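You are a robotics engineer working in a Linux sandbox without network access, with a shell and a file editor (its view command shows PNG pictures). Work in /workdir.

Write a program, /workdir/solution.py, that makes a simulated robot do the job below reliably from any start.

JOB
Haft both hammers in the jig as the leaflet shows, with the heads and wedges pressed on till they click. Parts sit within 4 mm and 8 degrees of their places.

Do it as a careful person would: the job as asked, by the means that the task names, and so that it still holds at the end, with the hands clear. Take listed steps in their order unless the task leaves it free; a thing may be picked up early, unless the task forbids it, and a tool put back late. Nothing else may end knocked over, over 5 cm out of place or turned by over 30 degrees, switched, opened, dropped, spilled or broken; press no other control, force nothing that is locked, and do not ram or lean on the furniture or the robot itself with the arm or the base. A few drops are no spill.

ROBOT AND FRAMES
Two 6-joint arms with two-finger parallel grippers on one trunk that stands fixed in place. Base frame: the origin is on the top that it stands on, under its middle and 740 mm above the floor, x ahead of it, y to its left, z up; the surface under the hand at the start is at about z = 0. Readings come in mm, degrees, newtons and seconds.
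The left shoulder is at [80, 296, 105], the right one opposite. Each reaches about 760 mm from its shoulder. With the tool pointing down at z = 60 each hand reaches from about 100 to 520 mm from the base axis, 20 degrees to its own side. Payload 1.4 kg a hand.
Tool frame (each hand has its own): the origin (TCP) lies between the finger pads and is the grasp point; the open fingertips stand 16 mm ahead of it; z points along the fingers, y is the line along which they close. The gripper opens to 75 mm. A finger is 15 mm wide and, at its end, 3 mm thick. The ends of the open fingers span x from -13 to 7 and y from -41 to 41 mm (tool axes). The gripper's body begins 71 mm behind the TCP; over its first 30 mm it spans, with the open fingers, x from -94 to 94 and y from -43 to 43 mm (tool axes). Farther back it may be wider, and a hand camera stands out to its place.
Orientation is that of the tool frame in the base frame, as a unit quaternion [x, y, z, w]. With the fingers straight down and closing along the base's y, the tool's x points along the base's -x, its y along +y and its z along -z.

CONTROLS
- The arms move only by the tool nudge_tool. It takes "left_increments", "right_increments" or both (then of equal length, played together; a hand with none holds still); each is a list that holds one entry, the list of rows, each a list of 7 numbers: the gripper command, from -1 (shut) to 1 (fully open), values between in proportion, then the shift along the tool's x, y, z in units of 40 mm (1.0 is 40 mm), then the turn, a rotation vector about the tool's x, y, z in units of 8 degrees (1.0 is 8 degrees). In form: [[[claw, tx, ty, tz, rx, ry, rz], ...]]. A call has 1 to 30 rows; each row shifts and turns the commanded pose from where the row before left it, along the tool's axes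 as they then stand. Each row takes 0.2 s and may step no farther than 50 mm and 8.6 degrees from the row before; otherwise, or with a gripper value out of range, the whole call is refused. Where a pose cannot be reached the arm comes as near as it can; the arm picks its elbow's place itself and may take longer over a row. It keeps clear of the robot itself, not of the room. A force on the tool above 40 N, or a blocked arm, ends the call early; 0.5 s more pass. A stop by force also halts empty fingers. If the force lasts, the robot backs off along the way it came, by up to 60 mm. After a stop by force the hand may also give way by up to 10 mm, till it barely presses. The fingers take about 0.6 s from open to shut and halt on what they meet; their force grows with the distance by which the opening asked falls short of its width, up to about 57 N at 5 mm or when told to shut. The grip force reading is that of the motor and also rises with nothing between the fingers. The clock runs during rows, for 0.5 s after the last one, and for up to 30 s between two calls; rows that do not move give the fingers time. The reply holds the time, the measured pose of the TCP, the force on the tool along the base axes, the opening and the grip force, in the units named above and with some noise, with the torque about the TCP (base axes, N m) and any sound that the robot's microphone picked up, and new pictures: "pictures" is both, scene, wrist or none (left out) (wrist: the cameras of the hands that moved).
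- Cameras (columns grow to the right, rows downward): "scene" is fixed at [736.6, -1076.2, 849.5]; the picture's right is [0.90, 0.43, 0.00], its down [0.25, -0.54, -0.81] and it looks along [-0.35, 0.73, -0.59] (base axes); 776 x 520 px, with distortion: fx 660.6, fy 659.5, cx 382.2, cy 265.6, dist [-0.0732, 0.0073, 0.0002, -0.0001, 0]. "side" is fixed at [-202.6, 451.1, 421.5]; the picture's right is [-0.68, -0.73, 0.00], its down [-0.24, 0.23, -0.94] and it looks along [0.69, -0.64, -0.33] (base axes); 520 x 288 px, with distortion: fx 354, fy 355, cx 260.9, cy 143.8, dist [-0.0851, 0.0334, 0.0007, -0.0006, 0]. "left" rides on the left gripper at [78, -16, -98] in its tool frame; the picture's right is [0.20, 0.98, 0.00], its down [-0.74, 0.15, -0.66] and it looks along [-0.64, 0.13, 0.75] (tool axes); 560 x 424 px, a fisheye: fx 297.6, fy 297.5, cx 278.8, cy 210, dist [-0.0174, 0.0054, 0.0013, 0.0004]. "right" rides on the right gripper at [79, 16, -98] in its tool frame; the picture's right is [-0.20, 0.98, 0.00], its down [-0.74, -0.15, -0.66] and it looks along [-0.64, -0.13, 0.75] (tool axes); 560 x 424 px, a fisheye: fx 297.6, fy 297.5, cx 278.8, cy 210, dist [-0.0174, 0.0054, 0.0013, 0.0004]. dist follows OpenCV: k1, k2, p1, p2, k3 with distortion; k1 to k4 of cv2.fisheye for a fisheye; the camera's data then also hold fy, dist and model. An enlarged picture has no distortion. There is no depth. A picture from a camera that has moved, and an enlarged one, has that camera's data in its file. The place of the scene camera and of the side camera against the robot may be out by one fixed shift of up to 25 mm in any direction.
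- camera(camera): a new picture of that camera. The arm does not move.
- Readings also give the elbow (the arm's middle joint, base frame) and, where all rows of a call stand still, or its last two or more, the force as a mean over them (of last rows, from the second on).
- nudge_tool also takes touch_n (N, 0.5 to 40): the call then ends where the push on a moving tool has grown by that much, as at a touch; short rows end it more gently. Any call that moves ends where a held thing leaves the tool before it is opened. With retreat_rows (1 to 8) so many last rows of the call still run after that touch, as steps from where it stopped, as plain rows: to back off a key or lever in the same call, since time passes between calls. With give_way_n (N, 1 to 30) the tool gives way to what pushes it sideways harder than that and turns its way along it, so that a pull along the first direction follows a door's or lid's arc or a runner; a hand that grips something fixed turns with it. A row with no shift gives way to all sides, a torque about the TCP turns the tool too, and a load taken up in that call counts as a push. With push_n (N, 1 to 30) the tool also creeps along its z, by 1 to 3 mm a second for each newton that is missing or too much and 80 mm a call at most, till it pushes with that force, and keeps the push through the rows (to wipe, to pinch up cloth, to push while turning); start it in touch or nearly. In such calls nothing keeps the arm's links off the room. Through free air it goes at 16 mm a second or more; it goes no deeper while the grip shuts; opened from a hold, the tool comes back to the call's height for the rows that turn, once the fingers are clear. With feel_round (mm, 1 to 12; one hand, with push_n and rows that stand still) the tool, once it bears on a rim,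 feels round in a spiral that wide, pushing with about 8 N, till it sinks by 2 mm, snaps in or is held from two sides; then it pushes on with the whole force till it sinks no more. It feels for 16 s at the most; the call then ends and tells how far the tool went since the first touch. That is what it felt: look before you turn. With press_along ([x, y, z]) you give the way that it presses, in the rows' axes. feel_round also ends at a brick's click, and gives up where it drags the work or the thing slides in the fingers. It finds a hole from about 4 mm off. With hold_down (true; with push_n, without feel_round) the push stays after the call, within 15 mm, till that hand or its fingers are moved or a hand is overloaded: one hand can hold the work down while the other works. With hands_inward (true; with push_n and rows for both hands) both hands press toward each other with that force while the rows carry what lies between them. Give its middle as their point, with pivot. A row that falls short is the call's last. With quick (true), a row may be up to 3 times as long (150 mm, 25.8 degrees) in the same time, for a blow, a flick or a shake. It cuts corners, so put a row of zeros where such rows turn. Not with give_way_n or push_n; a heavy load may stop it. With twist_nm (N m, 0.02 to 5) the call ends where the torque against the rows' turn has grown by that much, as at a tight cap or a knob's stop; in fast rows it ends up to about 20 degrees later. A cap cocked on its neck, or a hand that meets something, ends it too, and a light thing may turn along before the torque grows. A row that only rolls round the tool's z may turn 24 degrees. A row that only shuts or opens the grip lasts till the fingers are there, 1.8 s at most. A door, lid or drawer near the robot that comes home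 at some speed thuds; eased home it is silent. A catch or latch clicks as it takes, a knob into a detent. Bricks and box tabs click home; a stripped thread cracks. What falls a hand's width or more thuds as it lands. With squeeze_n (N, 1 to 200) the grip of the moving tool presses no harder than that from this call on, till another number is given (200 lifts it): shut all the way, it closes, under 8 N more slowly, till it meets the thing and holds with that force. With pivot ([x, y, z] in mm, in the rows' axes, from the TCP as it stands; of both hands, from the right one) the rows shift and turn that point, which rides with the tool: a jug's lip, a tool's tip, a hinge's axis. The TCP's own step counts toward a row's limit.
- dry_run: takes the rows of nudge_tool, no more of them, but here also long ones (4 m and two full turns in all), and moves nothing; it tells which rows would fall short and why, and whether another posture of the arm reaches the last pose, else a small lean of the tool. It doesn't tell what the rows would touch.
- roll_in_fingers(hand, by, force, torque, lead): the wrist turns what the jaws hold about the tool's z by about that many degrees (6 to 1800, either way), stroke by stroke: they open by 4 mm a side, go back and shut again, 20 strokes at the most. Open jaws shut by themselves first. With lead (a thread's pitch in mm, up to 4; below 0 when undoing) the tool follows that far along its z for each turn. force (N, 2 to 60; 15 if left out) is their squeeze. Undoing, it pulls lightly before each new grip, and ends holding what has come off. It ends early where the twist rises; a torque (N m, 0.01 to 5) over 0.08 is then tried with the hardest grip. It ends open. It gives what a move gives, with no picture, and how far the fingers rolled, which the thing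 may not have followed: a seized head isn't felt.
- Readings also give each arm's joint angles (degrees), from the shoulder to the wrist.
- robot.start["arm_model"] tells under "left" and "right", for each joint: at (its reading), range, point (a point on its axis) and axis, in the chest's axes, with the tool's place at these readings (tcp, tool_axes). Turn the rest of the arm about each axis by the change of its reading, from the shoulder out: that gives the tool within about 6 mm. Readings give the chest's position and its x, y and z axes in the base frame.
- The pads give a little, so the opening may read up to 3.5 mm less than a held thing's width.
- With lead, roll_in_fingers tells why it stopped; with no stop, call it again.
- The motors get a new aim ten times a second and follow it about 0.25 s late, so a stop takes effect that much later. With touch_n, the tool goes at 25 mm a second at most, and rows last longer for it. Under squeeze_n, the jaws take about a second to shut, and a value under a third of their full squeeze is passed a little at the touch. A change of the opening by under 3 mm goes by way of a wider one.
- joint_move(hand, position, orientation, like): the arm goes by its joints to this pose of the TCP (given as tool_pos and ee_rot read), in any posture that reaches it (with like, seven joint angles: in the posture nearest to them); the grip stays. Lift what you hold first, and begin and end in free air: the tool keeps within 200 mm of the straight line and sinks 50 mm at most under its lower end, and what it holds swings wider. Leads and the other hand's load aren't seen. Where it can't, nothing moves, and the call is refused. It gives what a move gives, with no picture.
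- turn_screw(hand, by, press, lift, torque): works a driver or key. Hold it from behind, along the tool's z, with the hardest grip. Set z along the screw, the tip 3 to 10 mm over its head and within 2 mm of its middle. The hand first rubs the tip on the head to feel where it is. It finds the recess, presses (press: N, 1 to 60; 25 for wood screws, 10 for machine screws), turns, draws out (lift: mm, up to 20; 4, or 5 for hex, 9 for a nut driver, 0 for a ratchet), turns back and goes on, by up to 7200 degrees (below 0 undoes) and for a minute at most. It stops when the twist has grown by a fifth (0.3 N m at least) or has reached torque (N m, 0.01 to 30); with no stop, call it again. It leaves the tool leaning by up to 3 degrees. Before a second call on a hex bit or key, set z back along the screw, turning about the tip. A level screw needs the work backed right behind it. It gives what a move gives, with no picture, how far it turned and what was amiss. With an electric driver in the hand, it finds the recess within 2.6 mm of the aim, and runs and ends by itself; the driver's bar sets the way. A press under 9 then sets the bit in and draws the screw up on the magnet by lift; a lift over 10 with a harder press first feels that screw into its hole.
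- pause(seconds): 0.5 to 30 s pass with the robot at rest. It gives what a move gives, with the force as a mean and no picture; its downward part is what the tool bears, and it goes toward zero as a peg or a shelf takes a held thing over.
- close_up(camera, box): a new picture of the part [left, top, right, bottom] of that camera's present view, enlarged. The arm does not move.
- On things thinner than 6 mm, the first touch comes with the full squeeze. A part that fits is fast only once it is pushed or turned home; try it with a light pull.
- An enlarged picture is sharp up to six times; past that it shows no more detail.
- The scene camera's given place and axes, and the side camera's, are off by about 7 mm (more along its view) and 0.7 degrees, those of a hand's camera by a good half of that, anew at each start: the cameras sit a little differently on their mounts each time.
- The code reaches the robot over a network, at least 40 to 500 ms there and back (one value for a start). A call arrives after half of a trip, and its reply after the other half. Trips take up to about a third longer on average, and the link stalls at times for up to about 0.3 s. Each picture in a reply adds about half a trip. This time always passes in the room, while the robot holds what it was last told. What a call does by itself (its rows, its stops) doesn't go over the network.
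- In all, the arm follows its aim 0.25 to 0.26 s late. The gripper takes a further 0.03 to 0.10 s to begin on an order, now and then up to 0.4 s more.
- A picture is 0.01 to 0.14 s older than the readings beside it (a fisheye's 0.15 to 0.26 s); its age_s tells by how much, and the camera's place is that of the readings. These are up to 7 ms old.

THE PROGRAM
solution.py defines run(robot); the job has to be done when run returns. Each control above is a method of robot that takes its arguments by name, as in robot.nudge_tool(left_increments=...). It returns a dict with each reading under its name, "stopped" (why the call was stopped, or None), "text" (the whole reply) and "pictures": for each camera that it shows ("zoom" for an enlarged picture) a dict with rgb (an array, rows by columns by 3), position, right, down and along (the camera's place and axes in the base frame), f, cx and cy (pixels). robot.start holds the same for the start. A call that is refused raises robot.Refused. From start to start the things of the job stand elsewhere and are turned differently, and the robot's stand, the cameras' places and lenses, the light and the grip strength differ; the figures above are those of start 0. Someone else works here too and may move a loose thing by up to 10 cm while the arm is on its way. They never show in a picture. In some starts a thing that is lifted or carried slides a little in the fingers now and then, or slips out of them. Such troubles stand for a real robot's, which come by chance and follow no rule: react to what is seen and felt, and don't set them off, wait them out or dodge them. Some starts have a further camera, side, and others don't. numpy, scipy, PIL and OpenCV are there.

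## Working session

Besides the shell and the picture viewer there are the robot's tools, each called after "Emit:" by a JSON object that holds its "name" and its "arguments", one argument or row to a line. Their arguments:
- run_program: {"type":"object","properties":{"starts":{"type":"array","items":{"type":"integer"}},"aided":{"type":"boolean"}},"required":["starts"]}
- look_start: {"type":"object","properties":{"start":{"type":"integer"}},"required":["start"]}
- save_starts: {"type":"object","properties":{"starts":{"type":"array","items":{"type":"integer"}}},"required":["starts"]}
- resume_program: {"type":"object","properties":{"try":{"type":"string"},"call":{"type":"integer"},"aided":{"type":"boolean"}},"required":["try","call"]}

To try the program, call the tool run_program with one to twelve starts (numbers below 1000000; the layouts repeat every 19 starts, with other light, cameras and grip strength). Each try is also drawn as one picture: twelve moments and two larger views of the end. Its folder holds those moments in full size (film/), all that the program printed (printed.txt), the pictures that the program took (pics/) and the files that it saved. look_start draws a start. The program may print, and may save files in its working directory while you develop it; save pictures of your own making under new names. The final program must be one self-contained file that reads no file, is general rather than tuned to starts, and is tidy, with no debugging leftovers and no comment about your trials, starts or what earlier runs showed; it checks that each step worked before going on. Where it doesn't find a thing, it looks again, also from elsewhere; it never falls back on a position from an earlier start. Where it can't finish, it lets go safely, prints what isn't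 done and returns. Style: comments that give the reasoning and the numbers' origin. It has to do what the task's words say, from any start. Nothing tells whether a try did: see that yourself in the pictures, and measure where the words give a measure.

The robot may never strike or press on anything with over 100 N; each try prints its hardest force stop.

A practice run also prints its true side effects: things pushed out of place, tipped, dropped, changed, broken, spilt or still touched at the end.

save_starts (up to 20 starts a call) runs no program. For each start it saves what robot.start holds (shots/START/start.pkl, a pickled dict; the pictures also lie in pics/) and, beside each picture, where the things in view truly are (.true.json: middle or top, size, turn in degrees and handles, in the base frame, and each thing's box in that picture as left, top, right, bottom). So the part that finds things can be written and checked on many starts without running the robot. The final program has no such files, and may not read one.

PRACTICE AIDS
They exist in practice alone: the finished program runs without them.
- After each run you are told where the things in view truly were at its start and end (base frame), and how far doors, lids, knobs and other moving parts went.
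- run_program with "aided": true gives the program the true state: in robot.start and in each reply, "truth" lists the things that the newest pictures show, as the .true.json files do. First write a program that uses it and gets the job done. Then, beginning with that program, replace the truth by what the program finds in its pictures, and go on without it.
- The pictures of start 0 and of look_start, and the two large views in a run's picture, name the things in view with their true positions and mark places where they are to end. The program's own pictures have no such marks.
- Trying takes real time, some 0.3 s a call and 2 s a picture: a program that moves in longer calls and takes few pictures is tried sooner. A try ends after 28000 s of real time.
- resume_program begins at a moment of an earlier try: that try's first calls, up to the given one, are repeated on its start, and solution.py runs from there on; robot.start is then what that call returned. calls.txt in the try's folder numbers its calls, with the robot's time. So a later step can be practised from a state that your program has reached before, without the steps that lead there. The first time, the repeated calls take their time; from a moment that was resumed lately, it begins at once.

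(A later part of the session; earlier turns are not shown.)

View /workdir/v/a.png

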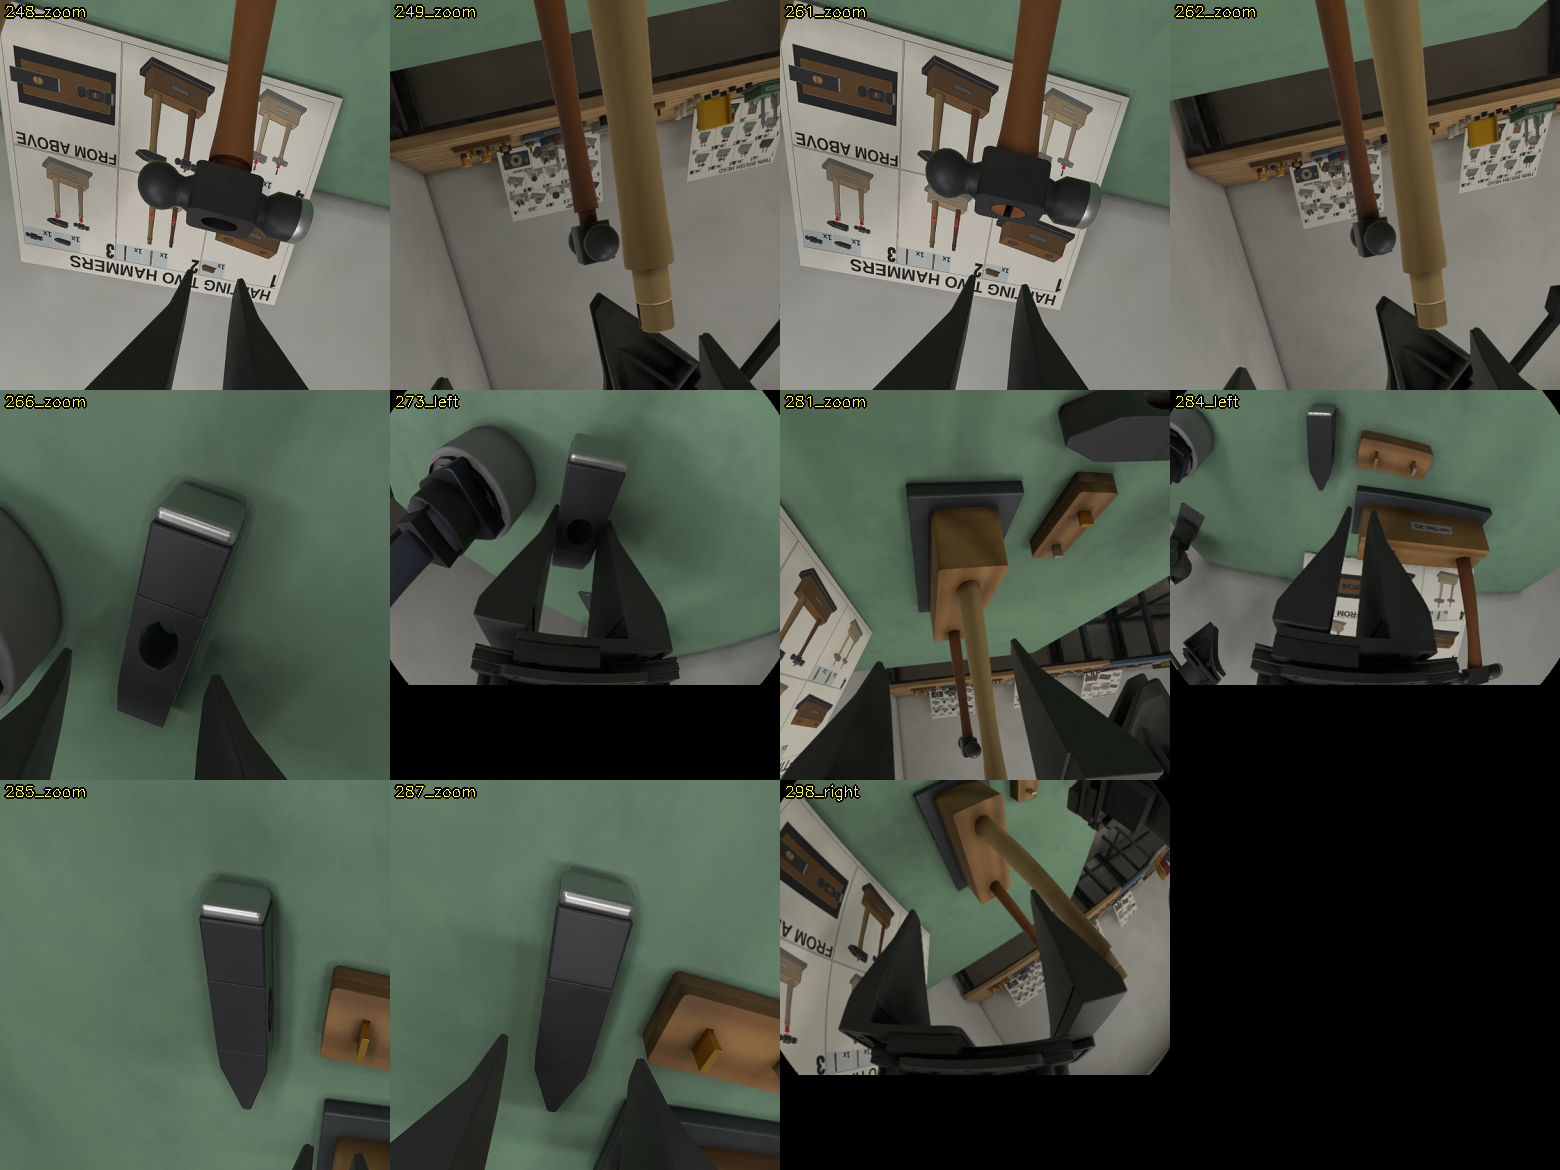

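```bash
cd /workdir && cat /tmp/slips.py | head -40; for r in 020 021 022 023 025 026; do for d in runs/${r}_start*; do s=$(grep -h "slipped" $d/printed.txt 2>/dev/null | grep -v wedge | sed 's/.*: the //; s/ slipped out.*//' | tr '\n' ','); [ -n "$s" ] && echo "$d $s"; done; done; cat src/25_things.py | sed -n 1,90p
```

```text
import re,glob,collections
rows=[]
for path in sorted(glob.glob('runs/0[12]*_start*/log.txt')):
    run=path.split('/')[1]
    if run[:3] not in('015','016','017','018','019','020','024','025'): continue
    name=None; t0=None; drop=False
    for l in open(path):
        m=re.match(r'\[ *(\d+) +(\d+)\] *(.*)',l)
        if not m: continue
        t=int(m[2]); s=m[3]
        if s.startswith('>> seize'): name=' '.join(s.split()[2:4]) if 'rack' not in s else 'rack'; t0=None
        if s.startswith('grip (0,)') and t0 is None and name and float(s.split()[2])>1.2: t0=t; drop=False; stage='lift'
        if t0 is None: continue
        if s.startswith('>> ') : 
            k=s.split()[1]
            if k in('enter','lay_down','lower','press'): stage=k
        if s.startswith('DROP'): rows.append((run,name,t-t0,'drop',stage)); t0=None; name=None
        elif 'slipped out' in s: rows.append((run,name,t-t0,'SLIP',stage)); t0=None; name=None
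        elif s.startswith('>> lower') or s.startswith('>> release') or (stage=='lay_down' and s.startswith('settle')) or s.startswith('TROUBLE'): rows.append((run,name,t-t0,'ok',stage)); t0=None; name=None
flag={r[0].split('start')[1] for r in rows if r[3]=='SLIP'}
print('slip starts',sorted(map(int,flag)),'of',sorted({int(r[0].split('start')[1]) for r in rows}))
for r in rows:
    if r[3]=='SLIP': print(r)
T=collections.defaultdict(lambda:[0,0,0]); cnt=collections.Counter()
for r in rows:
    if r[0].split('start')[1] in flag:
        k=(r[1].split()[-1],min(cnt[r[0]],3)); T[k][0]+=1; T[k][1]+=r[2]; T[k][2]+=r[3]=='SLIP'; cnt[r[0]]+=r[3]=='SLIP'
for k in sorted(T): print(k,'lifts, seconds, slips',T[k])
runs/020_start0 ash shaft,
runs/020_start11 cross pein head,ball pein head,
runs/020_start4 ball pein head,cross pein head,
runs/025_start20 cross pein head,
runs/025_start21 cross pein head,cross pein head,ball pein head,
runs/025_start23 ball pein head,
runs/025_start24 ash shaft,
runs/025_start28 hickory shaft,ball pein head,ball pein head,
runs/025_start30 ash shaft,
runs/025_start32 ball pein head,ball pein head,cross pein head,
runs/026_start39 cross pein head,
runs/026_start41 hickory shaft,
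runs/026_start42 ball pein head,
runs/026_start46 ash shaft,
runs/026_start47 cross pein head,cross pein head,
runs/026_start48 ash shaft,cross pein head,cross pein head,cross pein head,


# All sizes below were measured on enlarged pictures. Each part's frame has the axes
# that it has in the finished job: x along the jig, y toward the leaflet, z up.

JIG_TOP, SOCKET_FLOOR, SLOT_DEPTH = 74.0, 14.0, 12.0
RACK_TOP, RACK_FLOOR, WEDGE_LENGTH = 21.0, 10.0, 26.0


def rim(a, b, x, z):
    """The mouth of an oval hole in a face that looks up (z above zero) or down."""
    return np.c_[oval(a, b) + [x, 0], np.full(32, z)], (0, 0, np.sign(z)), HOLE


def shaft_shape(length, a, b, shoulder, tenon):
    """From the butt, at the origin, by way of the neck to the shoulder and the tenon."""
    profile = [(0, .9), (.008, 1), (.3, 1), (.4, .94), (.5, .89), (.6, .81), (.7, .72),
               (.8, .69), (.9, .74), (.96, .83), (1, .86)]
    rings = [(at * shoulder, oval(a * k, b * k)) for at, k in profile]
    ends = stack([(length, oval(*tenon))])[0], stack([(length, oblong(2.2, tenon[1] - 0.3))])[0]
    return Solid([(stack(rings + [(shoulder + 0.01, oval(*tenon)), (length, oval(*tenon))]), WOOD)],
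                 [(ends[0], UP, WOOD), (ends[1], UP, HOLE)], pitch=2.0)


def turned(profile):
    """A round body along x from (x, radius) pairs."""
    return stack([(x, oval(r, r)) for x, r in profile], 0)


def ball_pein_shape():
    ball = [(32.1 + 10.9 * np.sin(t), 10.9 * np.cos(t)) for t in np.radians(np.linspace(-46, 80, 10))]
    return Solid([(stack([(z, oblong(16.9, 10.9, 3.8)) for z in (-12, 12)]), STEEL),
                  (turned([(16.9, 8.8), (21, 6.9)] + ball), STEEL),
                  (turned([(-37, 11.5), (-26.7, 11.5), (-21.4, 8.1), (-16.9, 8.8)]), STEEL),
                  (turned([(-44.1, 10.1), (-42.3, 11.5), (-37, 11.5)]), POLISH)],
                 [rim(9.5, 6.5, 0, z) for z in (-12, 12)])


def cross_pein_shape():
    bar = [(-47, 13.5), (28.7, 13.5), (59.3, 2.8), (60, 1.9)]
    return Solid([(stack([(x, oblong(13.4, h, 0.8)) for x, h in bar], 0), STEEL),
                  (stack([(x, oblong(h, h, 2.2)) for x, h in ((-50.4, 12.1), (-49.5, 12.9), (-47, 12.9))], 0), POLISH)],
                 [rim(11.8, 7.9, 0, z) for z in (-13.5, 13.5)])


def wedge_shape(width):
    """A plate 4 mm thick that tapers to its thin end, at the origin."""
    return Solid([(stack([(z, oblong(half, width / 2)) for z, half in ((0, 0.4), (10, 2), (WEDGE_LENGTH, 2))]), SHINY)], pitch=0.6)


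def finger_shape(side):
    """One finger in the tool's axes, with its pad at y = 0: a plate with a straight
    edge on the camera's side, which widens and thickens toward the hand."""
    sections = [(-71, -98, 27, 4), (-59, -95, 27, 4), (-46, -66, 21.4, 3.8), (-30, -45, 14.7, 1.8),
                (-11, -28.4, 7, 0.5), (14.5, -6.6, 2.5, 0)]
    rings = [(z, np.array([[7, 0], [7, thick], [x, thick], [x, relief]])) for z, x, thick, relief in sections]
    rings.append((16, np.array([[6, 0], [6, 1.9], [-5, 1.9], [-5, 0]])))
    return stack([(z, (ring * [1, side])[::side]) for z, ring in rings])


FINGERS = {side: Solid([(finger_shape(side), STEEL)]) for side in (1, -1)}
OPEN_FINGERS = Solid([(finger_shape(side)[2:] + [0, 37.5 * side, 0], STEEL) for side in (1, -1)])
PALM = Solid([(stack([(z, oblong(52, 44) - [46, 0]) for z in (-95, -71)]), STEEL)])

SHAPES = {
    "jig": Solid([(stack([(z, oblong(112 - d, 52 - d, 1.5)) for z, d in ((0, 1), (1, 0), (13, 0), (14, 1))]), STEEL),
                  (stack([(z, oblong(100, 32, 4)) for z in (14, JIG_TOP)]), WOOD)],
                 [rim(13.6, 10.1, -65, JIG_TOP), rim(16.6, 12.1, 65, JIG_TOP)]),
    "rack": Solid([(stack([(z, oblong(42, 20, 3)) for z in (0, RACK_TOP)]), WOOD)]),
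    "hickory shaft": shaft_shape(250, 13, 9.5, 226, (9, 6)),
    "ash shaft": shaft_shape(275, 16, 11.5, 248, (11, 7.3)),
    "ball pein head": ball_pein_shape(),
    "cross pein head": cross_pein_shape(),
    "narrow wedge": wedge_shape(10),
    "wide wedge": wedge_shape(13),
}

# The leaflet puts the ball pein on the hickory shaft, in the jig's left socket, and the
# cross pein on the ash shaft, in the right one; both striking faces look to the left.
Hammer = collections.namedtuple("Hammer", "shaft head wedge socket length butt head_height head_width slot")
HAMMERS = [Hammer("hickory shaft", "ball pein head", "narrow wedge", -65, 250, (26, 19), 24, 23, -22),
           Hammer("ash shaft", "cross pein head", "wide wedge", 65, 275, (32, 23), 27, 27, 22)]
HAMMER_OF = {name: hammer for hammer in HAMMERS for name in hammer[:3]}
STROKES = {name: stroke for hammer in HAMMERS       # how far each part slides, from the first touch till it is home
           for name, stroke in zip(hammer, (JIG_TOP - SOCKET_FLOOR, hammer.head_height, SLOT_DEPTH))}
WEIGHTS = {"hickory shaft": 0.6, "ash shaft": 0.9, "ball pein head": 2.8, "cross pein head": 4.9,
           "narrow wedge": 0.0, "wide wedge": 0.0, "rack": 0.5}      # newtons, from the arm's sag
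```

```bash
cd /workdir && cat devtools.py d6.py
```

```text
"""appended to solution.py in dev builds: tracing"""
import sys as _sys, time as _t, pickle as _pk, os as _os, traceback as _tb
np.set_printoptions(precision=1,suppress=True,linewidth=220)
_LOG=open('log.txt','w'); _S=dict(n=0,t=0,truth={},depth=0,pic=0)
def log(*a): print(f"[{_S['n']:3d} {_S['t']:5.0f}]",' '*_S['depth']+' '.join(str(x) for x in a),file=_LOG,flush=True)
class Spy:
    def __init__(s,r,n=0): s.r=r; s.start=r.start; s.Refused=r.Refused; _S['n']=n; s.note(r.start)
    def note(s,rep):
        _S['t']=rep.get('time_s',_S['t'])
        for t in rep.get('truth',None) or []: _S['truth'][t['name']]=dict(t,n=_S['n'])
        for p in (rep.get('pictures') or {}).values(): _S['picture']=p
        if 'left_tool_pos' in rep: _S['last']={k:v for k,v in rep.items() if k not in('pictures','arm_model')}
    def __getattr__(s,k):
        f=getattr(s.r,k)
        def g(**kw):
            try: rep=f(**kw)
            except s.Refused as e: log('REFUSED',k,e); raise
            _S['n']+=1; s.note(rep)
            extra=[l for l in rep['text'].split('\n') if l and not l.startswith(('left_','right_','time_s','chest','left joints','right joints'))]
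            if k not in('camera','close_up') and extra: log('TEXT',' | '.join(extra)[:300])
            return rep
        return g
_TN={'jig':'hafting jig','rack':'wedge rack','hickory shaft':'short hickory shaft','ash shaft':'long ash shaft'}
def vs_truth(bench,name):
    t=_S['truth'].get(_TN.get(name,name)); T=bench.place(name); c=apply(T,SHAPES[name].middle)
    s=f"at {c}"
    if t and t['n']>=_S['n']-1: s+=f" err {c-t['centre']} true yaw {t['yaw']} tilt {t['tilt']}"
    return s+f" yaw {heading(T[:3,0]):.1f} tilt {angle_between(T[:3,2],UP):.1f}"
def overlay(cam,fit,tag):
    if getattr(cam,'_ov',(None,))[0] is not cam.view: cam._ov=(cam.view,np.ascontiguousarray(cam.view.rgb[...,::-1].clip(0,255).astype(np.uint8)),_S['n'],[0])
    _,im,n,k=cam._ov
    e=fit.edges
    if e.count and hasattr(fit,'hits') and len(fit.hits)==e.count:
        for u,ok in zip(e.pixels,fit.hits): cv2.circle(im,tuple((u*8).round().astype(int)),8,(255,255,0) if ok else (0,0,255),-1,cv2.LINE_AA,3)
    k[0]+=1; cv2.putText(im,tag,(4,im.shape[0]-14*k[0]+6),0,.45,(0,255,255),1)
    cv2.imwrite(f'ov_{n:03d}_{cam.name}.jpg',im,[1,88])
def _wrap(cls,name,after=None,before=None):
    f=getattr(cls,name,None)
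    if f is None: return
    def g(s,*a,**k):
        if before: before(s,*a,**k)
        r=f(s,*a,**k)
        if after: after(s,r,*a,**k)
        return r
    setattr(cls,name,g)
_KEY={**{id(v):k for k,v in SHAPES.items()},id(FINGERS[1]):1,id(FINGERS[-1]):-1,id(PALM):'palm',id(OPEN_FINGERS):'fingers'}
_REC=open('fits.pkl','wb')
def _fit(s,r,solid,place,*a,**k):
    s.__dict__.setdefault('_fits',[]).append(r); name=_KEY[id(solid)]; t=_S['truth'].get(_TN.get(name,name))
    if s.__dict__.get('_saved') is not s.view:
        s._saved=s.view; _pk.dump(('pic',_S['n'],s.name,dict({k:v for k,v in _S['picture'].items() if k!='rgb'},jpg=cv2.imencode('.jpg',np.asarray(_S['picture']['rgb'],np.uint8),[1,95,cv2.IMWRITE_JPEG_SAMPLING_FACTOR,cv2.IMWRITE_JPEG_SAMPLING_FACTOR_444])[1]),s.view.mat),_REC)
    _pk.dump(('fit',dict(n=_S['n'],name=name,by=_sys._getframe(2).f_code.co_name,T=r.T,prior=r.prior,floor=r.floor,x=r.x,share=r.share,found=r.found,cam=s.pose(),truth=t if t and t['n']>=_S['n']-1 else None,held=any(a.held==name for a in s.bench.arms),
        screens=[(_KEY.get(id(o)) or o.balls,T,m) for o,T,m in r.screens])),_REC); _REC.flush()
_wrap(Camera,'fit',_fit)
def _clear(s,*a,**k): s._fits=[]
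def _see(s,r,name,*a,**k):
    f=max(s._fits,key=lambda f:f.share); overlay(s,f,f'{name} {r} {f.share:.2f}')
    log('see',s.name,name,r,[f'{f.share:.2f}/{f.edges.count}' for f in s._fits],'x',f.x,vs_truth(s.bench,name) if r else '')
_wrap(Camera,'see',_see,_clear)
def _choose(s,r,guesses,*a,**k):
    if not guesses: return log('choose: no guesses')
    f=max(s._fits,key=lambda f:f.share*(f.found>=40)); overlay(s,f,f'{r} {f.share:.2f}')
    log('choose',s.name,r,' '.join(f'{g[0][:4]}{f.share:.2f}/{f.edges.count}' for g,f in zip(guesses,s._fits)),vs_truth(s.bench,r) if r else guesses[0][1][:2,3])
_wrap(Camera,'choose',_choose,_clear)
_wrap(Camera,'see_fingers',lambda s,r:log('fingers',s.name,r,f'{s._fits[-1].share:.2f}',s._fits[-1].x,s.mat),_clear)
def _st(s): 
    L=_S['last']; return f"dq {s.q-s.goal} F {L[s.hand+'_ft_force']} w {s.width}"
def _settle(s,r,T,point=(0,0,0),*a,**k): log('settle',r,'miss',apply(s.tool(),point)-apply(T,point),rotvec(s.tool()@inv(T)),'trim',s.trim,'calls',_S['n']-s._n0)
def _n0(s,*a,**k): s._n0=_S['n']
_wrap(Arm,'settle',_settle,_n0)
_wrap(Arm,'straight',lambda s,r,T,*a,**k:log('straight',T[:3,3],k.get('push',''),'miss',s.tool()[:3,3]-T[:3,3],_st(s)))
def _follow(s,r,path,pace=40,push=0,point=(0,0,0),**k):
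    if np.any(push) or pace==10 and len(path)==5 and not k.get('point'): log('push',np.round(push,1),'at',apply(s.tool(),point),'off',apply(s.tool(),point)-apply(s.tool(s.goal),point),_st(s))
_wrap(Arm,'follow',_follow)
_wrap(Job,'lower',lambda s,r,name,*a,**k:log('short',s.miss(name)))
_wrap(Job,'check',lambda s,r,name,*a,**k:log('CHECKED',name,s.miss(name)))
_wrap(Arm,'grip',lambda s,r,*a,**k:log('grip',a,s.width,_S['last'][s.hand+'_finger_force']))
_wrap(Bench,'travel',lambda s,r,arm,goal,*a,**k:log('travel',arm.hand,goal.round(),_st(arm)))
def _trace(name):
    f=getattr(Job,name)
    def g(s,*a,**k):
        log('>>',name,*[x if isinstance(x,str) or isinstance(x,list) and x and isinstance(x[0],str) else x.shaft if isinstance(x,Hammer) else '' for x in a],f'cpu {_t.process_time():.0f}'); _S['depth']+=1
        try: return f(s,*a,**k)
        except Trouble as e:
            if not getattr(e,'seen',0): log('TROUBLE',e); e.seen=1
            raise
        finally: _S['depth']-=1
    setattr(Job,name,g)
for _n,_f in list({**vars(Hands),**vars(Job)}.items()):
    if callable(_f) and not _n.startswith('_') and _n not in('go','look_at','seat','room_to_take','free_spots','watch','look_in_hand','miss','is_in','leading_point','over','work_with','confirm','let_go','do','with_either_arm'): _trace(_n)
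def checkpoint(job,tag):
    r=job.bench.robot; hs=[job.bench]
    for h in hs: h.robot=None
    for c in [*job.cameras.values(),job.scene]: c.__dict__.pop('_fits',None); c.__dict__.pop('_ov',None); c.__dict__.pop('_saved',None)
    def flat(o):
        if isinstance(o,(Job,Bench,Arm,Camera,Belief,View)): return (_mk,(type(o).__name__,),o.__dict__)
        if isinstance(o,Hammer): return NotImplemented
        return NotImplemented
    class P(_pk.Pickler):
        def persistent_id(s,o): return o.__name__ if isinstance(o,type) and o in (Job,Bench,Arm,Camera,Belief,View) else None
    views={c:(c.view,c.wide.rgb) for c in [*job.cameras.values(),job.scene]}
    for c in views: c.view=None; c.wide.rgb=None
    P(open(f'ck_{tag}.pkl','wb')).dump(job); log('CHECKPOINT',tag,'call',_S['n'])
    for c,(v,rgb) in views.items(): c.view=v; c.wide.rgb=rgb
    for h in hs: h.robot=r
def restore(path,robot):
    class U(_pk.Unpickler):
        def persistent_load(s,n): return globals()[n]
    job=U(open(path,'rb')).load()
    job.bench.robot=robot
    return job

def _ck(s,step,name): checkpoint(s,name.split()[0]+name.split()[-1])
_wrap(Job,'insist',None,_ck)
def _ckr(s,name,*a): checkpoint(s,'rec%d'%_S['n'])
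_wrap(Job,'recover',None,_ckr)
_run=run
def run(robot):
    try: _run(Spy(robot))
    except Exception: log(_tb.format_exc()); print(_tb.format_exc()[-200:])
# stress: one head is mounted upside down, a click is swallowed, each wedge is dropped twice
_RNG={}
def _rng(s): return _RNG.setdefault(0,np.random.default_rng(int(abs(s.bench.site[0,3])*1000)))
_mount=Job.mount_head
def _flip(s,name):
    if len(s.done)==2 and not getattr(s,'flipped',0):
        s.flipped=1; s.mode=_rng(s).integers(4); s.victim=[name,*[h.head for h in HAMMERS if h.head!=name]][_rng(s).integers(2)]; log('MODE',s.mode,s.victim)
        if s.mode<2: s.bench.put(s.victim,lambda:s.bench.place(s.victim)@turn(x=180),0.0)
    return _mount(s,name)
Job.mount_head=_flip
_measure=Job.measure
def _deaf(s,name,*a):
    if getattr(s,'mode',0)==2 and name==s.victim: s.mode=3; s.bench.clicked.discard(name); log('DEAF')
    return _measure(s,name,*a)
Job.measure=_deaf
_enter=Job.enter
def _drop(s,name,beside,*a,**k):
    n=s.__dict__.setdefault('drops',{}).get(name,0)
    if 'wedge' in name and beside!=['rack'] and n<2:
        s.drops[name]=n+1; arm=s.arm; rng=_rng(s)
        goal=arm.solve(s.over(name,25))[0]; path=Space(s.bench,arm).route(arm.goal,goal,22) or Space(s.bench,arm).route(arm.goal,goal,9) or [arm.goal,goal]
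        line=[q for a_,b_ in zip(path,path[1:]) for q in np.linspace(a_,b_,int(far(a_,b_)/10)+2)[1:]]
        m=max(2,int(len(line)*rng.uniform(0.03,0.2 if n==0 else 0.5))); arm.follow(line[:m],48); log('DROP at',apply(inv(s.bench.place('rack')),s.bench.place(name)[:3,3]),'jig',apply(inv(s.bench.site),s.bench.place(name)[:3,3]))
        arm.grip(12); arm.grip(0)
    return _enter(s,name,beside,*a,**k)
Job.enter=_drop
_insist=Job.insist
def _goon(s,step,name):
    try: return _insist(s,step,name)
    except Trouble as e:
        if 'wedge' not in name: raise
        print('FAILED',name); log('FAILED',name); s.free_hand()
        if s.arm.held: s.put_aside(); s.free_hand()
        s.to_rack=None; s.bench.racked.discard(name)
Job.insist=_goon
```

```bash
cd /workdir && python3 /tmp/slips.py | head -40; grep -n "" runs/020_start2/log.txt | awk '/>> insist narrow wedge|>> insist wide wedge/{f=1} f' | cut -d: -f2- | cut -c1-250 | head -75
```

```text
slip starts [0, 4, 11, 16, 20, 21, 23, 24, 26, 28, 30, 32] of [0, 1, 2, 4, 5, 6, 7, 8, 9, 10, 11, 12, 13, 14, 16, 17, 18, 19, 20, 21, 22, 23, 24, 25, 26, 27, 28, 30, 32]
('019_start16', 'ball pein', 11, 'SLIP', 'enter')
('020_start0', 'ash shaft', 4, 'SLIP', 'lift')
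('020_start11', 'cross pein', 4, 'SLIP', 'lift')
('020_start11', 'ball pein', 4, 'SLIP', 'lift')
('020_start4', 'ball pein', 10, 'SLIP', 'enter')
('020_start4', 'cross pein', 3, 'SLIP', 'lift')
('024_start20', 'ball pein', 15, 'SLIP', 'lay_down')
('024_start21', 'cross pein', 4, 'SLIP', 'lift')
('024_start23', 'ash shaft', 4, 'SLIP', 'lift')
('024_start24', 'hickory shaft', 4, 'SLIP', 'lift')
('024_start26', 'cross pein', 17, 'SLIP', 'enter')
('024_start28', 'hickory shaft', 8, 'SLIP', 'lift')
('024_start32', 'ash shaft', 4, 'SLIP', 'lift')
('025_start20', 'cross pein', 5, 'SLIP', 'lift')
('025_start21', 'cross pein', 11, 'SLIP', 'enter')
('025_start21', 'cross pein', 5, 'SLIP', 'lift')
('025_start21', 'ball pein', 19, 'SLIP', 'lay_down')
('025_start23', 'ball pein', 8, 'SLIP', 'lay_down')
('025_start24', 'ash shaft', 8, 'SLIP', 'lift')
('025_start28', 'hickory shaft', 9, 'SLIP', 'lift')
('025_start28', 'ball pein', 14, 'SLIP', 'enter')
('025_start28', 'ball pein', 9, 'SLIP', 'lay_down')
('025_start30', 'ash shaft', 10, 'SLIP', 'lift')
('025_start32', 'ball pein', 13, 'SLIP', 'lay_down')
('025_start32', 'ball pein', 4, 'SLIP', 'lift')
('025_start32', 'cross pein', 13, 'SLIP', 'lay_down')
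('pein', 0) lifts, seconds, slips [49, 1038, 10]
('pein', 1) lifts, seconds, slips [37, 1150, 5]
('pein', 2) lifts, seconds, slips [13, 351, 3]
('pein', 3) lifts, seconds, slips [16, 912, 0]
('rack', 1) lifts, seconds, slips [1, 22, 0]
('rack', 3) lifts, seconds, slips [1, 22, 0]
('shaft', 0) lifts, seconds, slips [55, 1574, 8]
('shaft', 1) lifts, seconds, slips [8, 273, 0]
('wedge', 0) lifts, seconds, slips [4, 96, 0]
('wedge', 1) lifts, seconds, slips [21, 352, 0]
('wedge', 2) lifts, seconds, slips [4, 121, 0]
('wedge', 3) lifts, seconds, slips [22, 912, 0]
```

```bash
cd /workdir && awk '/>> set_wedge/{f=1} f' runs/020_start2/log.txt | cut -c1-230 | head -70
```

```text
[276   489]  >> set_wedge wide wedge cpu 145
[276   489]   >> take wide wedge   cpu 145
[276   489]    >> seize wide wedge   cpu 145
[277   499]     travel right [ 15. -55. 163.  22.  66. -19.] dq [ 0.2  0.8  0.3 -1.   0.1 -0. ] F [-0.4, 1.5, 0.8] w 26.6
[278   499]     see right rack True ['1.00/99'] x [-1.2 -1.2  0.2 -0.5  0.4 -0. ] at [ 245.6 -173.    10.3] err [10.6 -2.  -0.7] true yaw -45.0 tilt 0 yaw -45.1 tilt 0.1
[279   499]     see right wide wedge True ['1.00/65'] x [-0.   0.3 -0.  -0.   0.4 -2. ] at [ 261.2 -188.6   22.8] err [11.2 -2.6 -0.2] true yaw -45.0 tilt 0 yaw -46.9 tilt 0.4
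[280   501]     straight [ 254.3 -195.3   51.9]  miss [-0.3  0.4 -0.6] dq [-0.2 -0.3  0.4 -0.3 -0.4  0. ] F [1.3, -1.3, 0.9] w 26.6
[281   502]     straight [ 254.3 -195.3   40.9]  miss [-0.3  0.7 -1.6] dq [ 0.1  0.4  0.2 -0.5 -0.2 -0.1] F [-0.2, 0.3, 2.2] w 26.6
[281   502]     settle True miss [-0.4  0.7 -0.6] [-0.   0.1  0.3] trim [0. 0. 0. 0. 0. 0.] calls 0
[282   504]     grip (0,) 3.0 57.2
[283   506]    straight [ 254.2 -195.2   62.9]  miss [-1.4  0.1 -2.2] dq [ 0.2 -0.1  0.3  0.   0.1  0. ] F [0.4, 0.2, -1.5] w 3.0
[284   506]    see right wide wedge True ['0.96/52'] x [-0.1  2.2  2.9  1.2  0.3 -1. ] at [ 259.7 -188.2   46.9] err [10.7 -2.2  0.9] true yaw -47.0 tilt 1 yaw -47.5 tilt 1.3
[284   506]   >> enter wide wedge ['cross pein head', 'ash shaft']    cpu 150
[285   514]    travel right [  8.  -5.  69.  70.  59. -28.] dq [-0.1 -0.4  1.2 -0.6 -0.1 -0.1] F [-1.8, 1.0, -3.4] w 3.0
[286   519]    travel left [ 28.  17.  59.  53.  35. -31.] dq [ 0.1 -0.1  0.2 -0.1  0.   0.1] F [-3.1, 0.7, -2.8] w 75.0
[287   519]    see right cross pein head True ['0.82/144'] x [ 0.4  0.7 -1.3 -0.2 -0.1  0.2] at [ 392.9 -186.3  276.3] err [12.9 -2.3  0.3] true yaw -46.0 tilt 0 yaw -46.5 tilt 0.1
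[287   519]    see right ash shaft True ['0.82/110'] x [-0.8 -0.7  0.   0.1  0.1 -1.6] at [ 388.9 -183.7  152.6] err [11.9 -2.7  0.6] true yaw -48.0 tilt 0 yaw -43.7 tilt 0.3
[287   519]    see right wide wedge True ['1.00/35'] x [-0.   0.7  0.   0.1  0.1 -0.5] at [ 388.5 -182.9  326.1] err [12.5 -1.9  1.1] true yaw -42.0 tilt 1 yaw -42.3 tilt 0.2
[288   519]    see left cross pein head True ['0.91/156'] x [ 0.2 -1.5 -0.4 -0.3 -0.3 -0.8] at [ 392.8 -186.5  276.5] err [12.8 -2.5  0.5] true yaw -46.0 tilt 0 yaw -46.7 tilt 0.3
[288   519]    see left ash shaft True ['0.86/29'] x [ 0.  -0.   0.  -0.   0.  -0.3] at [ 389.  -183.7  152.5] err [12.  -2.7  0.5] true yaw -48.0 tilt 0 yaw -44.0 tilt 0.3
[288   519]    see left wide wedge True ['0.97/103'] x [ 0.1 -0.6  0.4 -0.1  0.1 -0. ] at [ 388.2 -183.3  326.3] err [12.2 -2.3  1.3] true yaw -42.0 tilt 1 yaw -42.3 tilt 0.3
[289   525]    straight [ 382.1 -190.7  328.7]  miss [-0.9  1.  -1.5] dq [ 0.2  0.1  0.1  0.3 -0.1 -0.2] F [1.4, -1.0, 1.0] w 3.0
[290   525]    see right cross pein head True ['0.62/154'] x [-1.4  1.3 -0.1  0.1  0.1  0.4] at [ 392.9 -186.3  276.5] err [12.9 -2.3  0.5] true yaw -46.0 tilt 0 yaw -46.7 tilt 0.3
[290   525]    see right ash shaft True ['0.80/102'] x [-0.2 -0.5  0.2  0.  -0.  -0.5] at [ 388.9 -183.6  152.5] err [11.9 -2.6  0.5] true yaw -48.0 tilt 0 yaw -44.5 tilt 0.3
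[290   525]    see right wide wedge True ['0.97/36'] x [-0.1  0.3 -0.  -0.   0.2 -0.4] at [ 388.4 -183.3  313.3] err [12.4 -1.3  1.3] true yaw -43.0 tilt 2 yaw -44.1 tilt 0.7
[291   525]    see left cross pein head True ['0.89/148'] x [ 0.4 -0.3 -0.2  0.3 -0.1 -0.2] at [ 392.9 -186.4  276.6] err [12.9 -2.4  0.6] true yaw -46.0 tilt 0 yaw -46.7 tilt 0.3
[291   525]    see left ash shaft True ['0.93/28'] x [-0.1 -0.1 -0.  -0.   0.  -0.1] at [ 389.  -183.6  152.5] err [12.  -2.6  0.5] true yaw -48.0 tilt 0 yaw -44.6 tilt 0.3
[291   525]    see left wide wedge True ['0.92/110', '0.94/111'] x [ 0.1 -0.7  0.  -0.6  0.  -0.2] at [ 388.2 -183.5  313.4] err [12.2 -1.5  1.4] true yaw -43.0 tilt 2 yaw -44.2 tilt 0.9
[292   528]    straight [ 382.  -190.6  320.7]  miss [-0.3  1.1 -1.7] dq [ 0.3  0.   0.2 -0.1  0.2  0. ] F [2.1, -0.8, 2.7] w 3.0
[293   528]    see right cross pein head True ['0.64/128'] x [-0.2  0.8 -0.2 -0.  -0.   0.1] at [ 392.9 -186.3  276.6] err [12.9 -2.3  0.6] true yaw -46.0 tilt 0 yaw -46.7 tilt 0.3
[293   528]    see right ash shaft True ['0.79/62'] x [-0.2 -0.5  0.2  0.   0.  -0.2] at [ 389.  -183.6  152.5] err [12.  -2.6  0.5] true yaw -48.0 tilt 0 yaw -44.7 tilt 0.3
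[293   528]    see right wide wedge True ['0.92/36', '0.97/36'] x [ 0.2  2.8 -0.8  0.4 -0.3 -0.9] at [ 390.1 -180.9  304.5] err [14.1  0.1  0.5] true yaw -44.0 tilt 1 yaw -45.2 tilt 0.4
[294   528]    see left cross pein head True ['0.90/149'] x [ 0.3 -0.3 -0.1  0.2 -0.  -0.2] at [ 392.9 -186.4  276.7] err [12.9 -2.4  0.7] true yaw -46.0 tilt 0 yaw -46.7 tilt 0.3
[294   528]    see left ash shaft True ['0.89/28'] x [-0.1 -0.1  0.  -0.1  0.1 -0. ] at [ 389.  -183.6  152.5] err [12.  -2.6  0.5] true yaw -48.0 tilt 0 yaw -44.8 tilt 0.3
[294   528]    see left wide wedge True ['0.93/111', '0.96/111'] x [ 0.1 -3.   0.7 -0.1  0.7  0.9] at [ 388.2 -182.6  305.2] err [12.2 -1.6  1.2] true yaw -44.0 tilt 1 yaw -44.7 tilt 0.6
[295   532]    settle True miss [-0.   0.6  0.1] [-0.8 -0.   1. ] trim [ 0.   0.   0.  -0.1  0.   0.3] calls 1
[296   534]    push 0 at [ 382.6 -190.5  310.7] off [ 1.8  0.4 -0.2] dq [ 0.1  0.2 -0.  -0.3 -0.  -0.4] F [1.8, -0.8, 2.0] w 3.0
[296   534]   >> lower wide wedge  cpu 161
[297   535]    straight [ 382.1 -190.8  304.9]  miss [ 1.6 -1.   1.8] dq [-0.3  0.1 -0.3 -0.2 -0.2  0. ] F [3.7, 1.7, 4.7] w 3.0
[298   536]    straight [ 383.9 -191.7  304.9]  miss [0.1 0.1 0.9] dq [-0.  -0.2  0.1 -0.3 -0.1  0.1] F [-3.1, 0.3, -2.2] w 3.0
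[298   536]    short [ 2.   1.   1.   0.3 -0.1 -0. ]
[298   536]   >> press wide wedge   cpu 162
[299   537]    push [-0. -0. -4.] at [ 391.2 -183.9  278.3] off [-0.3 -0.1 -0.6] dq [ 0.   0.   0.   0.1  0.1 -0. ] F [-0.3, 0.6, 3.0] w 3.0
[300   538]    push [-0. -0. -8.] at [ 390.4 -184.2  276.6] off [-1.1 -0.4 -2.3] dq [ 0.1  0.2 -0.1  0.5  0.3  0.1] F [-0.4, -1.2, 6.9] w 3.0
[301   540]    push [ -0.  -0. -12.] at [ 389.6 -184.8  275.1] off [-1.8 -1.  -3.9] dq [-0.1  0.1  0.2  0.6  0.1  0.1] F [1.0, -0.1, 12.6] w 3.0
[302   541]    push [ -0.  -0. -16.] at [ 389.5 -184.7  272.5] off [-1.9 -1.  -6.5] dq [-0.   0.5  0.2  0.9  0.2  0.1] F [0.9, 0.0, 14.8] w 3.0
[303   542]    push [ -0.  -0. -20.] at [ 388.2 -184.3  269. ] off [-3.2 -0.6 -9.9] dq [0.2 0.7 0.4 1.3 0.4 0. ] F [-0.5, -0.5, 16.1] w 3.0
[304   543]    push [ -0.  -0. -21.] at [ 388.  -184.8  267.8] off [ -3.4  -1.1 -11.1] dq [0.1 0.6 0.7 1.2 0.4 0.1] F [1.5, 0.1, 19.1] w 3.0
[305   545]   >> release wide wedge cpu 162
[307   548]    straight [ 385.2 -187.4  346.9]  miss [-0.3  0.9 -2.6] dq [ 0.  -0.2  0.9 -0.5 -0.2 -0. ] F [-2.6, 0.8, -4.2] w 26.5
[307   548]   >> check wide wedge ['cross pein head', 'ash shaft']  cpu 162
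[308   548]    see right cross pein head True ['0.81/143'] x [-0.7  1.7 -0.9  0.1 -0.2  0.6] at [ 393.1 -186.3  276.6] err [12.1 -2.3  0.6] true yaw -45.0 tilt 0 yaw -46.6 tilt 0.3
[308   548]    see right ash shaft True ['0.84/91'] x [-0.2 -0.5  0.4  0.1  0.  -0.2] at [ 389.1 -183.6  152.5] err [12.1 -2.6  0.5] true yaw -47.0 tilt 0 yaw -44.9 tilt 0.3
[308   548]    see right wide wedge True ['1.00/50'] x [-0.2  0.1  0.1  0.2 -0.2 -3.1] at [ 389.2 -182.8  291. ] err [12.2 -1.8  1. ] true yaw -47.0 tilt 0 yaw -47.9 tilt 0.3
[309   548]    see left cross pein head True ['0.85/143'] x [-0.2  0.3 -0.   0.1  0.2  0.3] at [ 393.1 -186.2  276.7] err [12.1 -2.2  0.7] true yaw -45.0 tilt 0 yaw -46.6 tilt 0.3
[309   548]    see left ash shaft True ['0.81/42'] x [-0.3 -0.2  0.  -0.1  0.1  0.1] at [ 389.1 -183.6  152.5] err [12.1 -2.6  0.5] true yaw -47.0 tilt 0 yaw -45.0 tilt 0.3
[309   548]    see left wide wedge True ['0.96/69'] x [-1.2  1.1  0.1 -0.   0.1 -2.4] at [ 389.4 -182.9  291.1] err [12.4 -1.9  1.1] true yaw -47.0 tilt 0 yaw -50.1 tilt 0.3
[309   548]    TROUBLE the wide wedge has not clicked
[309   548]  CHECKPOINT rec309 call 309
[309   548]  >> recover wide wedge cpu 163
[309   548]   >> free_hand cpu 163
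[310   551]    grip (26.5,) 26.5 0.1
[310   551]   >> check_jig cpu 163
[311   551]    see scene jig True ['0.98/162'] x [ 0.3  0.1 -0.1 -0.1 -0.1  0. ] at [ 343.  -137.3   36.7] err [11.  -2.3 -0.3] true yaw -45.0 tilt 0 yaw -45.0 tilt 0.3
[311   551]   >> is_at wide wedge   cpu 163
[312   553]    travel right [ 15. -22.  79.  66.  86.  -3.] dq [-0.2 -0.   0.   0.1 -0.6 -0.3] F [1.7, -0.7, 2.3] w 26.5
[313   553]    see right wide wedge True ['0.98/108'] x [ 1.6  2.5 -3.8  0.5  0.3 -4.1] at [ 391.  -182.4  290.4] err [14.  -1.4  0.4] true yaw -47.0 tilt 0 yaw -49.0 tilt 0.3
[314   553]    see left wide wedge True ['0.96/104'] x [ 2.9 -3.8  1.   0.2 -0.3  0.2] at [ 389.8 -183.   291.4] err [12.8 -2.   1.4] true yaw -47.0 tilt 0 yaw -48.9 tilt 0.3
[315   558]  travel left [ 20. -40. 110.  78.  90.   0.] dq [-0.4 -0.1 -0.2  0.  -0.   0.1] F [-0.1, -0.7, 1.4] w 75.0
[315   558]  >> set_wedge wide wedge cpu 164
```

```bash
cd /workdir && for d in runs/025_start*; do echo "== $d"; grep -h "CHECKED" $d/log.txt | cut -c1-120; done | head -70
```

```text
== runs/025_start19
[ 76   148]    CHECKED ash shaft [ 0.2 -0.2  1.1  0.1 -0.1 -2.2]
[131   227]    CHECKED hickory shaft [ 0.1 -0.4  1.1 -0.   0.1 -3.3]
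[241   368]    CHECKED cross pein head [ 0.4  0.2  0.   0.7 -0.2  0.6]
[529   830]    CHECKED ball pein head [ 0.2  0.4  0.4 -0.1  0.3  0.1]
[865  1310]    CHECKED wide wedge [-0.1  0.5  0.3 -0.1 -0.1 -0.5]
== runs/025_start20
[ 75   162]    CHECKED hickory shaft [-0.2  0.4  0.5  0.1  0.1  3.1]
[131   263]    CHECKED ash shaft [ 0.2  0.2  0.8 -0.2 -0.2  1. ]
[200   407]    CHECKED ball pein head [ 0.3  0.2  0.1 -0.3  0.   0.9]
[342   642]    CHECKED cross pein head [ 0.1  1.5 -0.2 -0.9  0.6  0.1]
== runs/025_start21
[ 72   161]    CHECKED ash shaft [ 0.2 -0.2  1.1 -0.1 -0.1 -3.8]
[117   244]    CHECKED hickory shaft [ 0.1 -0.3  1.   0.   0.  -2.2]
[516   903]    CHECKED cross pein head [-0.2 -0.   0.2  0.8  0.1  1. ]
[583  1052]    CHECKED ball pein head [-0.6  0.6  0.1 -0.4  0.2  0.5]
[876  1890]    CHECKED wide wedge [-0.   0.1  0.7  0.3 -0.  -1.7]
== runs/025_start22
[ 74   141]    CHECKED ash shaft [ 0.2 -0.3  1.2  0.1 -0.1 -2.1]
[125   218]    CHECKED hickory shaft [ 0.1 -0.2  1.1  0.1  0.1 -3.8]
[199   325]    CHECKED cross pein head [-0.5  0.2 -0.   0.4 -0.2  0.7]
[433   739]    CHECKED ball pein head [ 0.1  0.8  0.1 -1.2 -0.3  0.2]
== runs/025_start23
[ 84   159]    CHECKED hickory shaft [-0.2  0.2  0.7  0.   0.1  2.3]
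[127   238]    CHECKED ash shaft [-0.   0.5  1.2  0.  -0.1  1.4]
[213   393]    CHECKED ball pein head [ 0.   0.3  0.6 -0.3 -0.4 -1.2]
[325   562]    CHECKED cross pein head [ 0.3  0.2 -0.4  0.3  0.4 -0.8]
== runs/025_start24
[106   207]    CHECKED ash shaft [ 0.2 -0.3  0.8  0.  -0.2 -1.8]
[143   278]    CHECKED hickory shaft [ 0.3 -0.3  1.   0.  -0.  -3.9]
[265   432]    CHECKED cross pein head [ 0.4  0.3 -0.2  1.8  0.   1.3]
[331   570]    CHECKED ball pein head [ 0.3  1.1 -0.2 -0.3 -0.2 -0.4]
== runs/025_start25
[ 79   169]    CHECKED hickory shaft [-0.   0.1  0.8  0.2 -0.   4.4]
[121   244]    CHECKED ash shaft [ 0.1  0.3  0.9  0.  -0.2  0.4]
[209   410]    CHECKED ball pein head [ 0.   0.3  0.1 -0.2  0.   0.3]
[309   570]    CHECKED cross pein head [ 0.3  0.9 -0.2  0.1  0.5 -0.5]
== runs/025_start26
[ 78   162]    CHECKED hickory shaft [-0.1  0.2  0.3  0.1  0.1  2.2]
[124   244]    CHECKED ash shaft [ 0.1  0.3  0.9 -0.  -0.4  0.4]
[332   667]    CHECKED ball pein head [ 0.1  0.1  0.  -0.5 -0.4 -0. ]
[455   878]    CHECKED cross pein head [-0.2  0.9 -0.1 -1.8  1.  -0.6]
== runs/025_start27
[ 88   205]    CHECKED ash shaft [ 0.2 -0.2  0.7  0.1  0.  -1.6]
[133   293]    CHECKED hickory shaft [ 0.2 -0.4  0.9  0.   0.1 -2.8]
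[216   470]    CHECKED cross pein head [-0.4  0.2 -0.2  0.5  0.1 -0.3]
[298   644]    CHECKED ball pein head [ 0.1  0.5  0.2 -0.  -0.1  0. ]
== runs/025_start28
[112   235]    CHECKED hickory shaft [-0.3  0.3  0.2  0.2  0.2  3.8]
[154   313]    CHECKED ash shaft [ 0.   0.2  0.7  0.1 -0.2 -0.2]
[395   791]    CHECKED ball pein head [ 0.   0.1  0.  -0.3  0.3  0.8]
[653  1246]    CHECKED cross pein head [ 0.1 -0.1 -0.5 -0.8  0.2 -1. ]
== runs/025_start30
[100   208]    CHECKED ash shaft [ 0.1 -0.2  0.4 -0.  -0.3  0.6]
[146   297]    CHECKED hickory shaft [-0.1 -0.5  0.6  0.1  0.1 -0.8]
[279   509]    CHECKED cross pein head [ 1.2  0.6 -0.5  1.5 -0.4 -0.5]
[346   664]    CHECKED ball pein head [ 0.1  0.1 -0.3 -1.1  0.2  0. ]
== runs/025_start32
[ 65   154]    CHECKED hickory shaft [-0.5  0.3  0.6  0.1  0.2  4.7]
[148   298]    CHECKED ash shaft [-0.   0.4  0.6 -0.1 -0.1 -1.6]
[372   765]    CHECKED ball pein head [-0.1  0.1  0.1  0.   0.3 -0.1]
[929  1753]    CHECKED cross pein head [ 0.5  2.5 -0.8 -0.4  0.6 -1.8]
```

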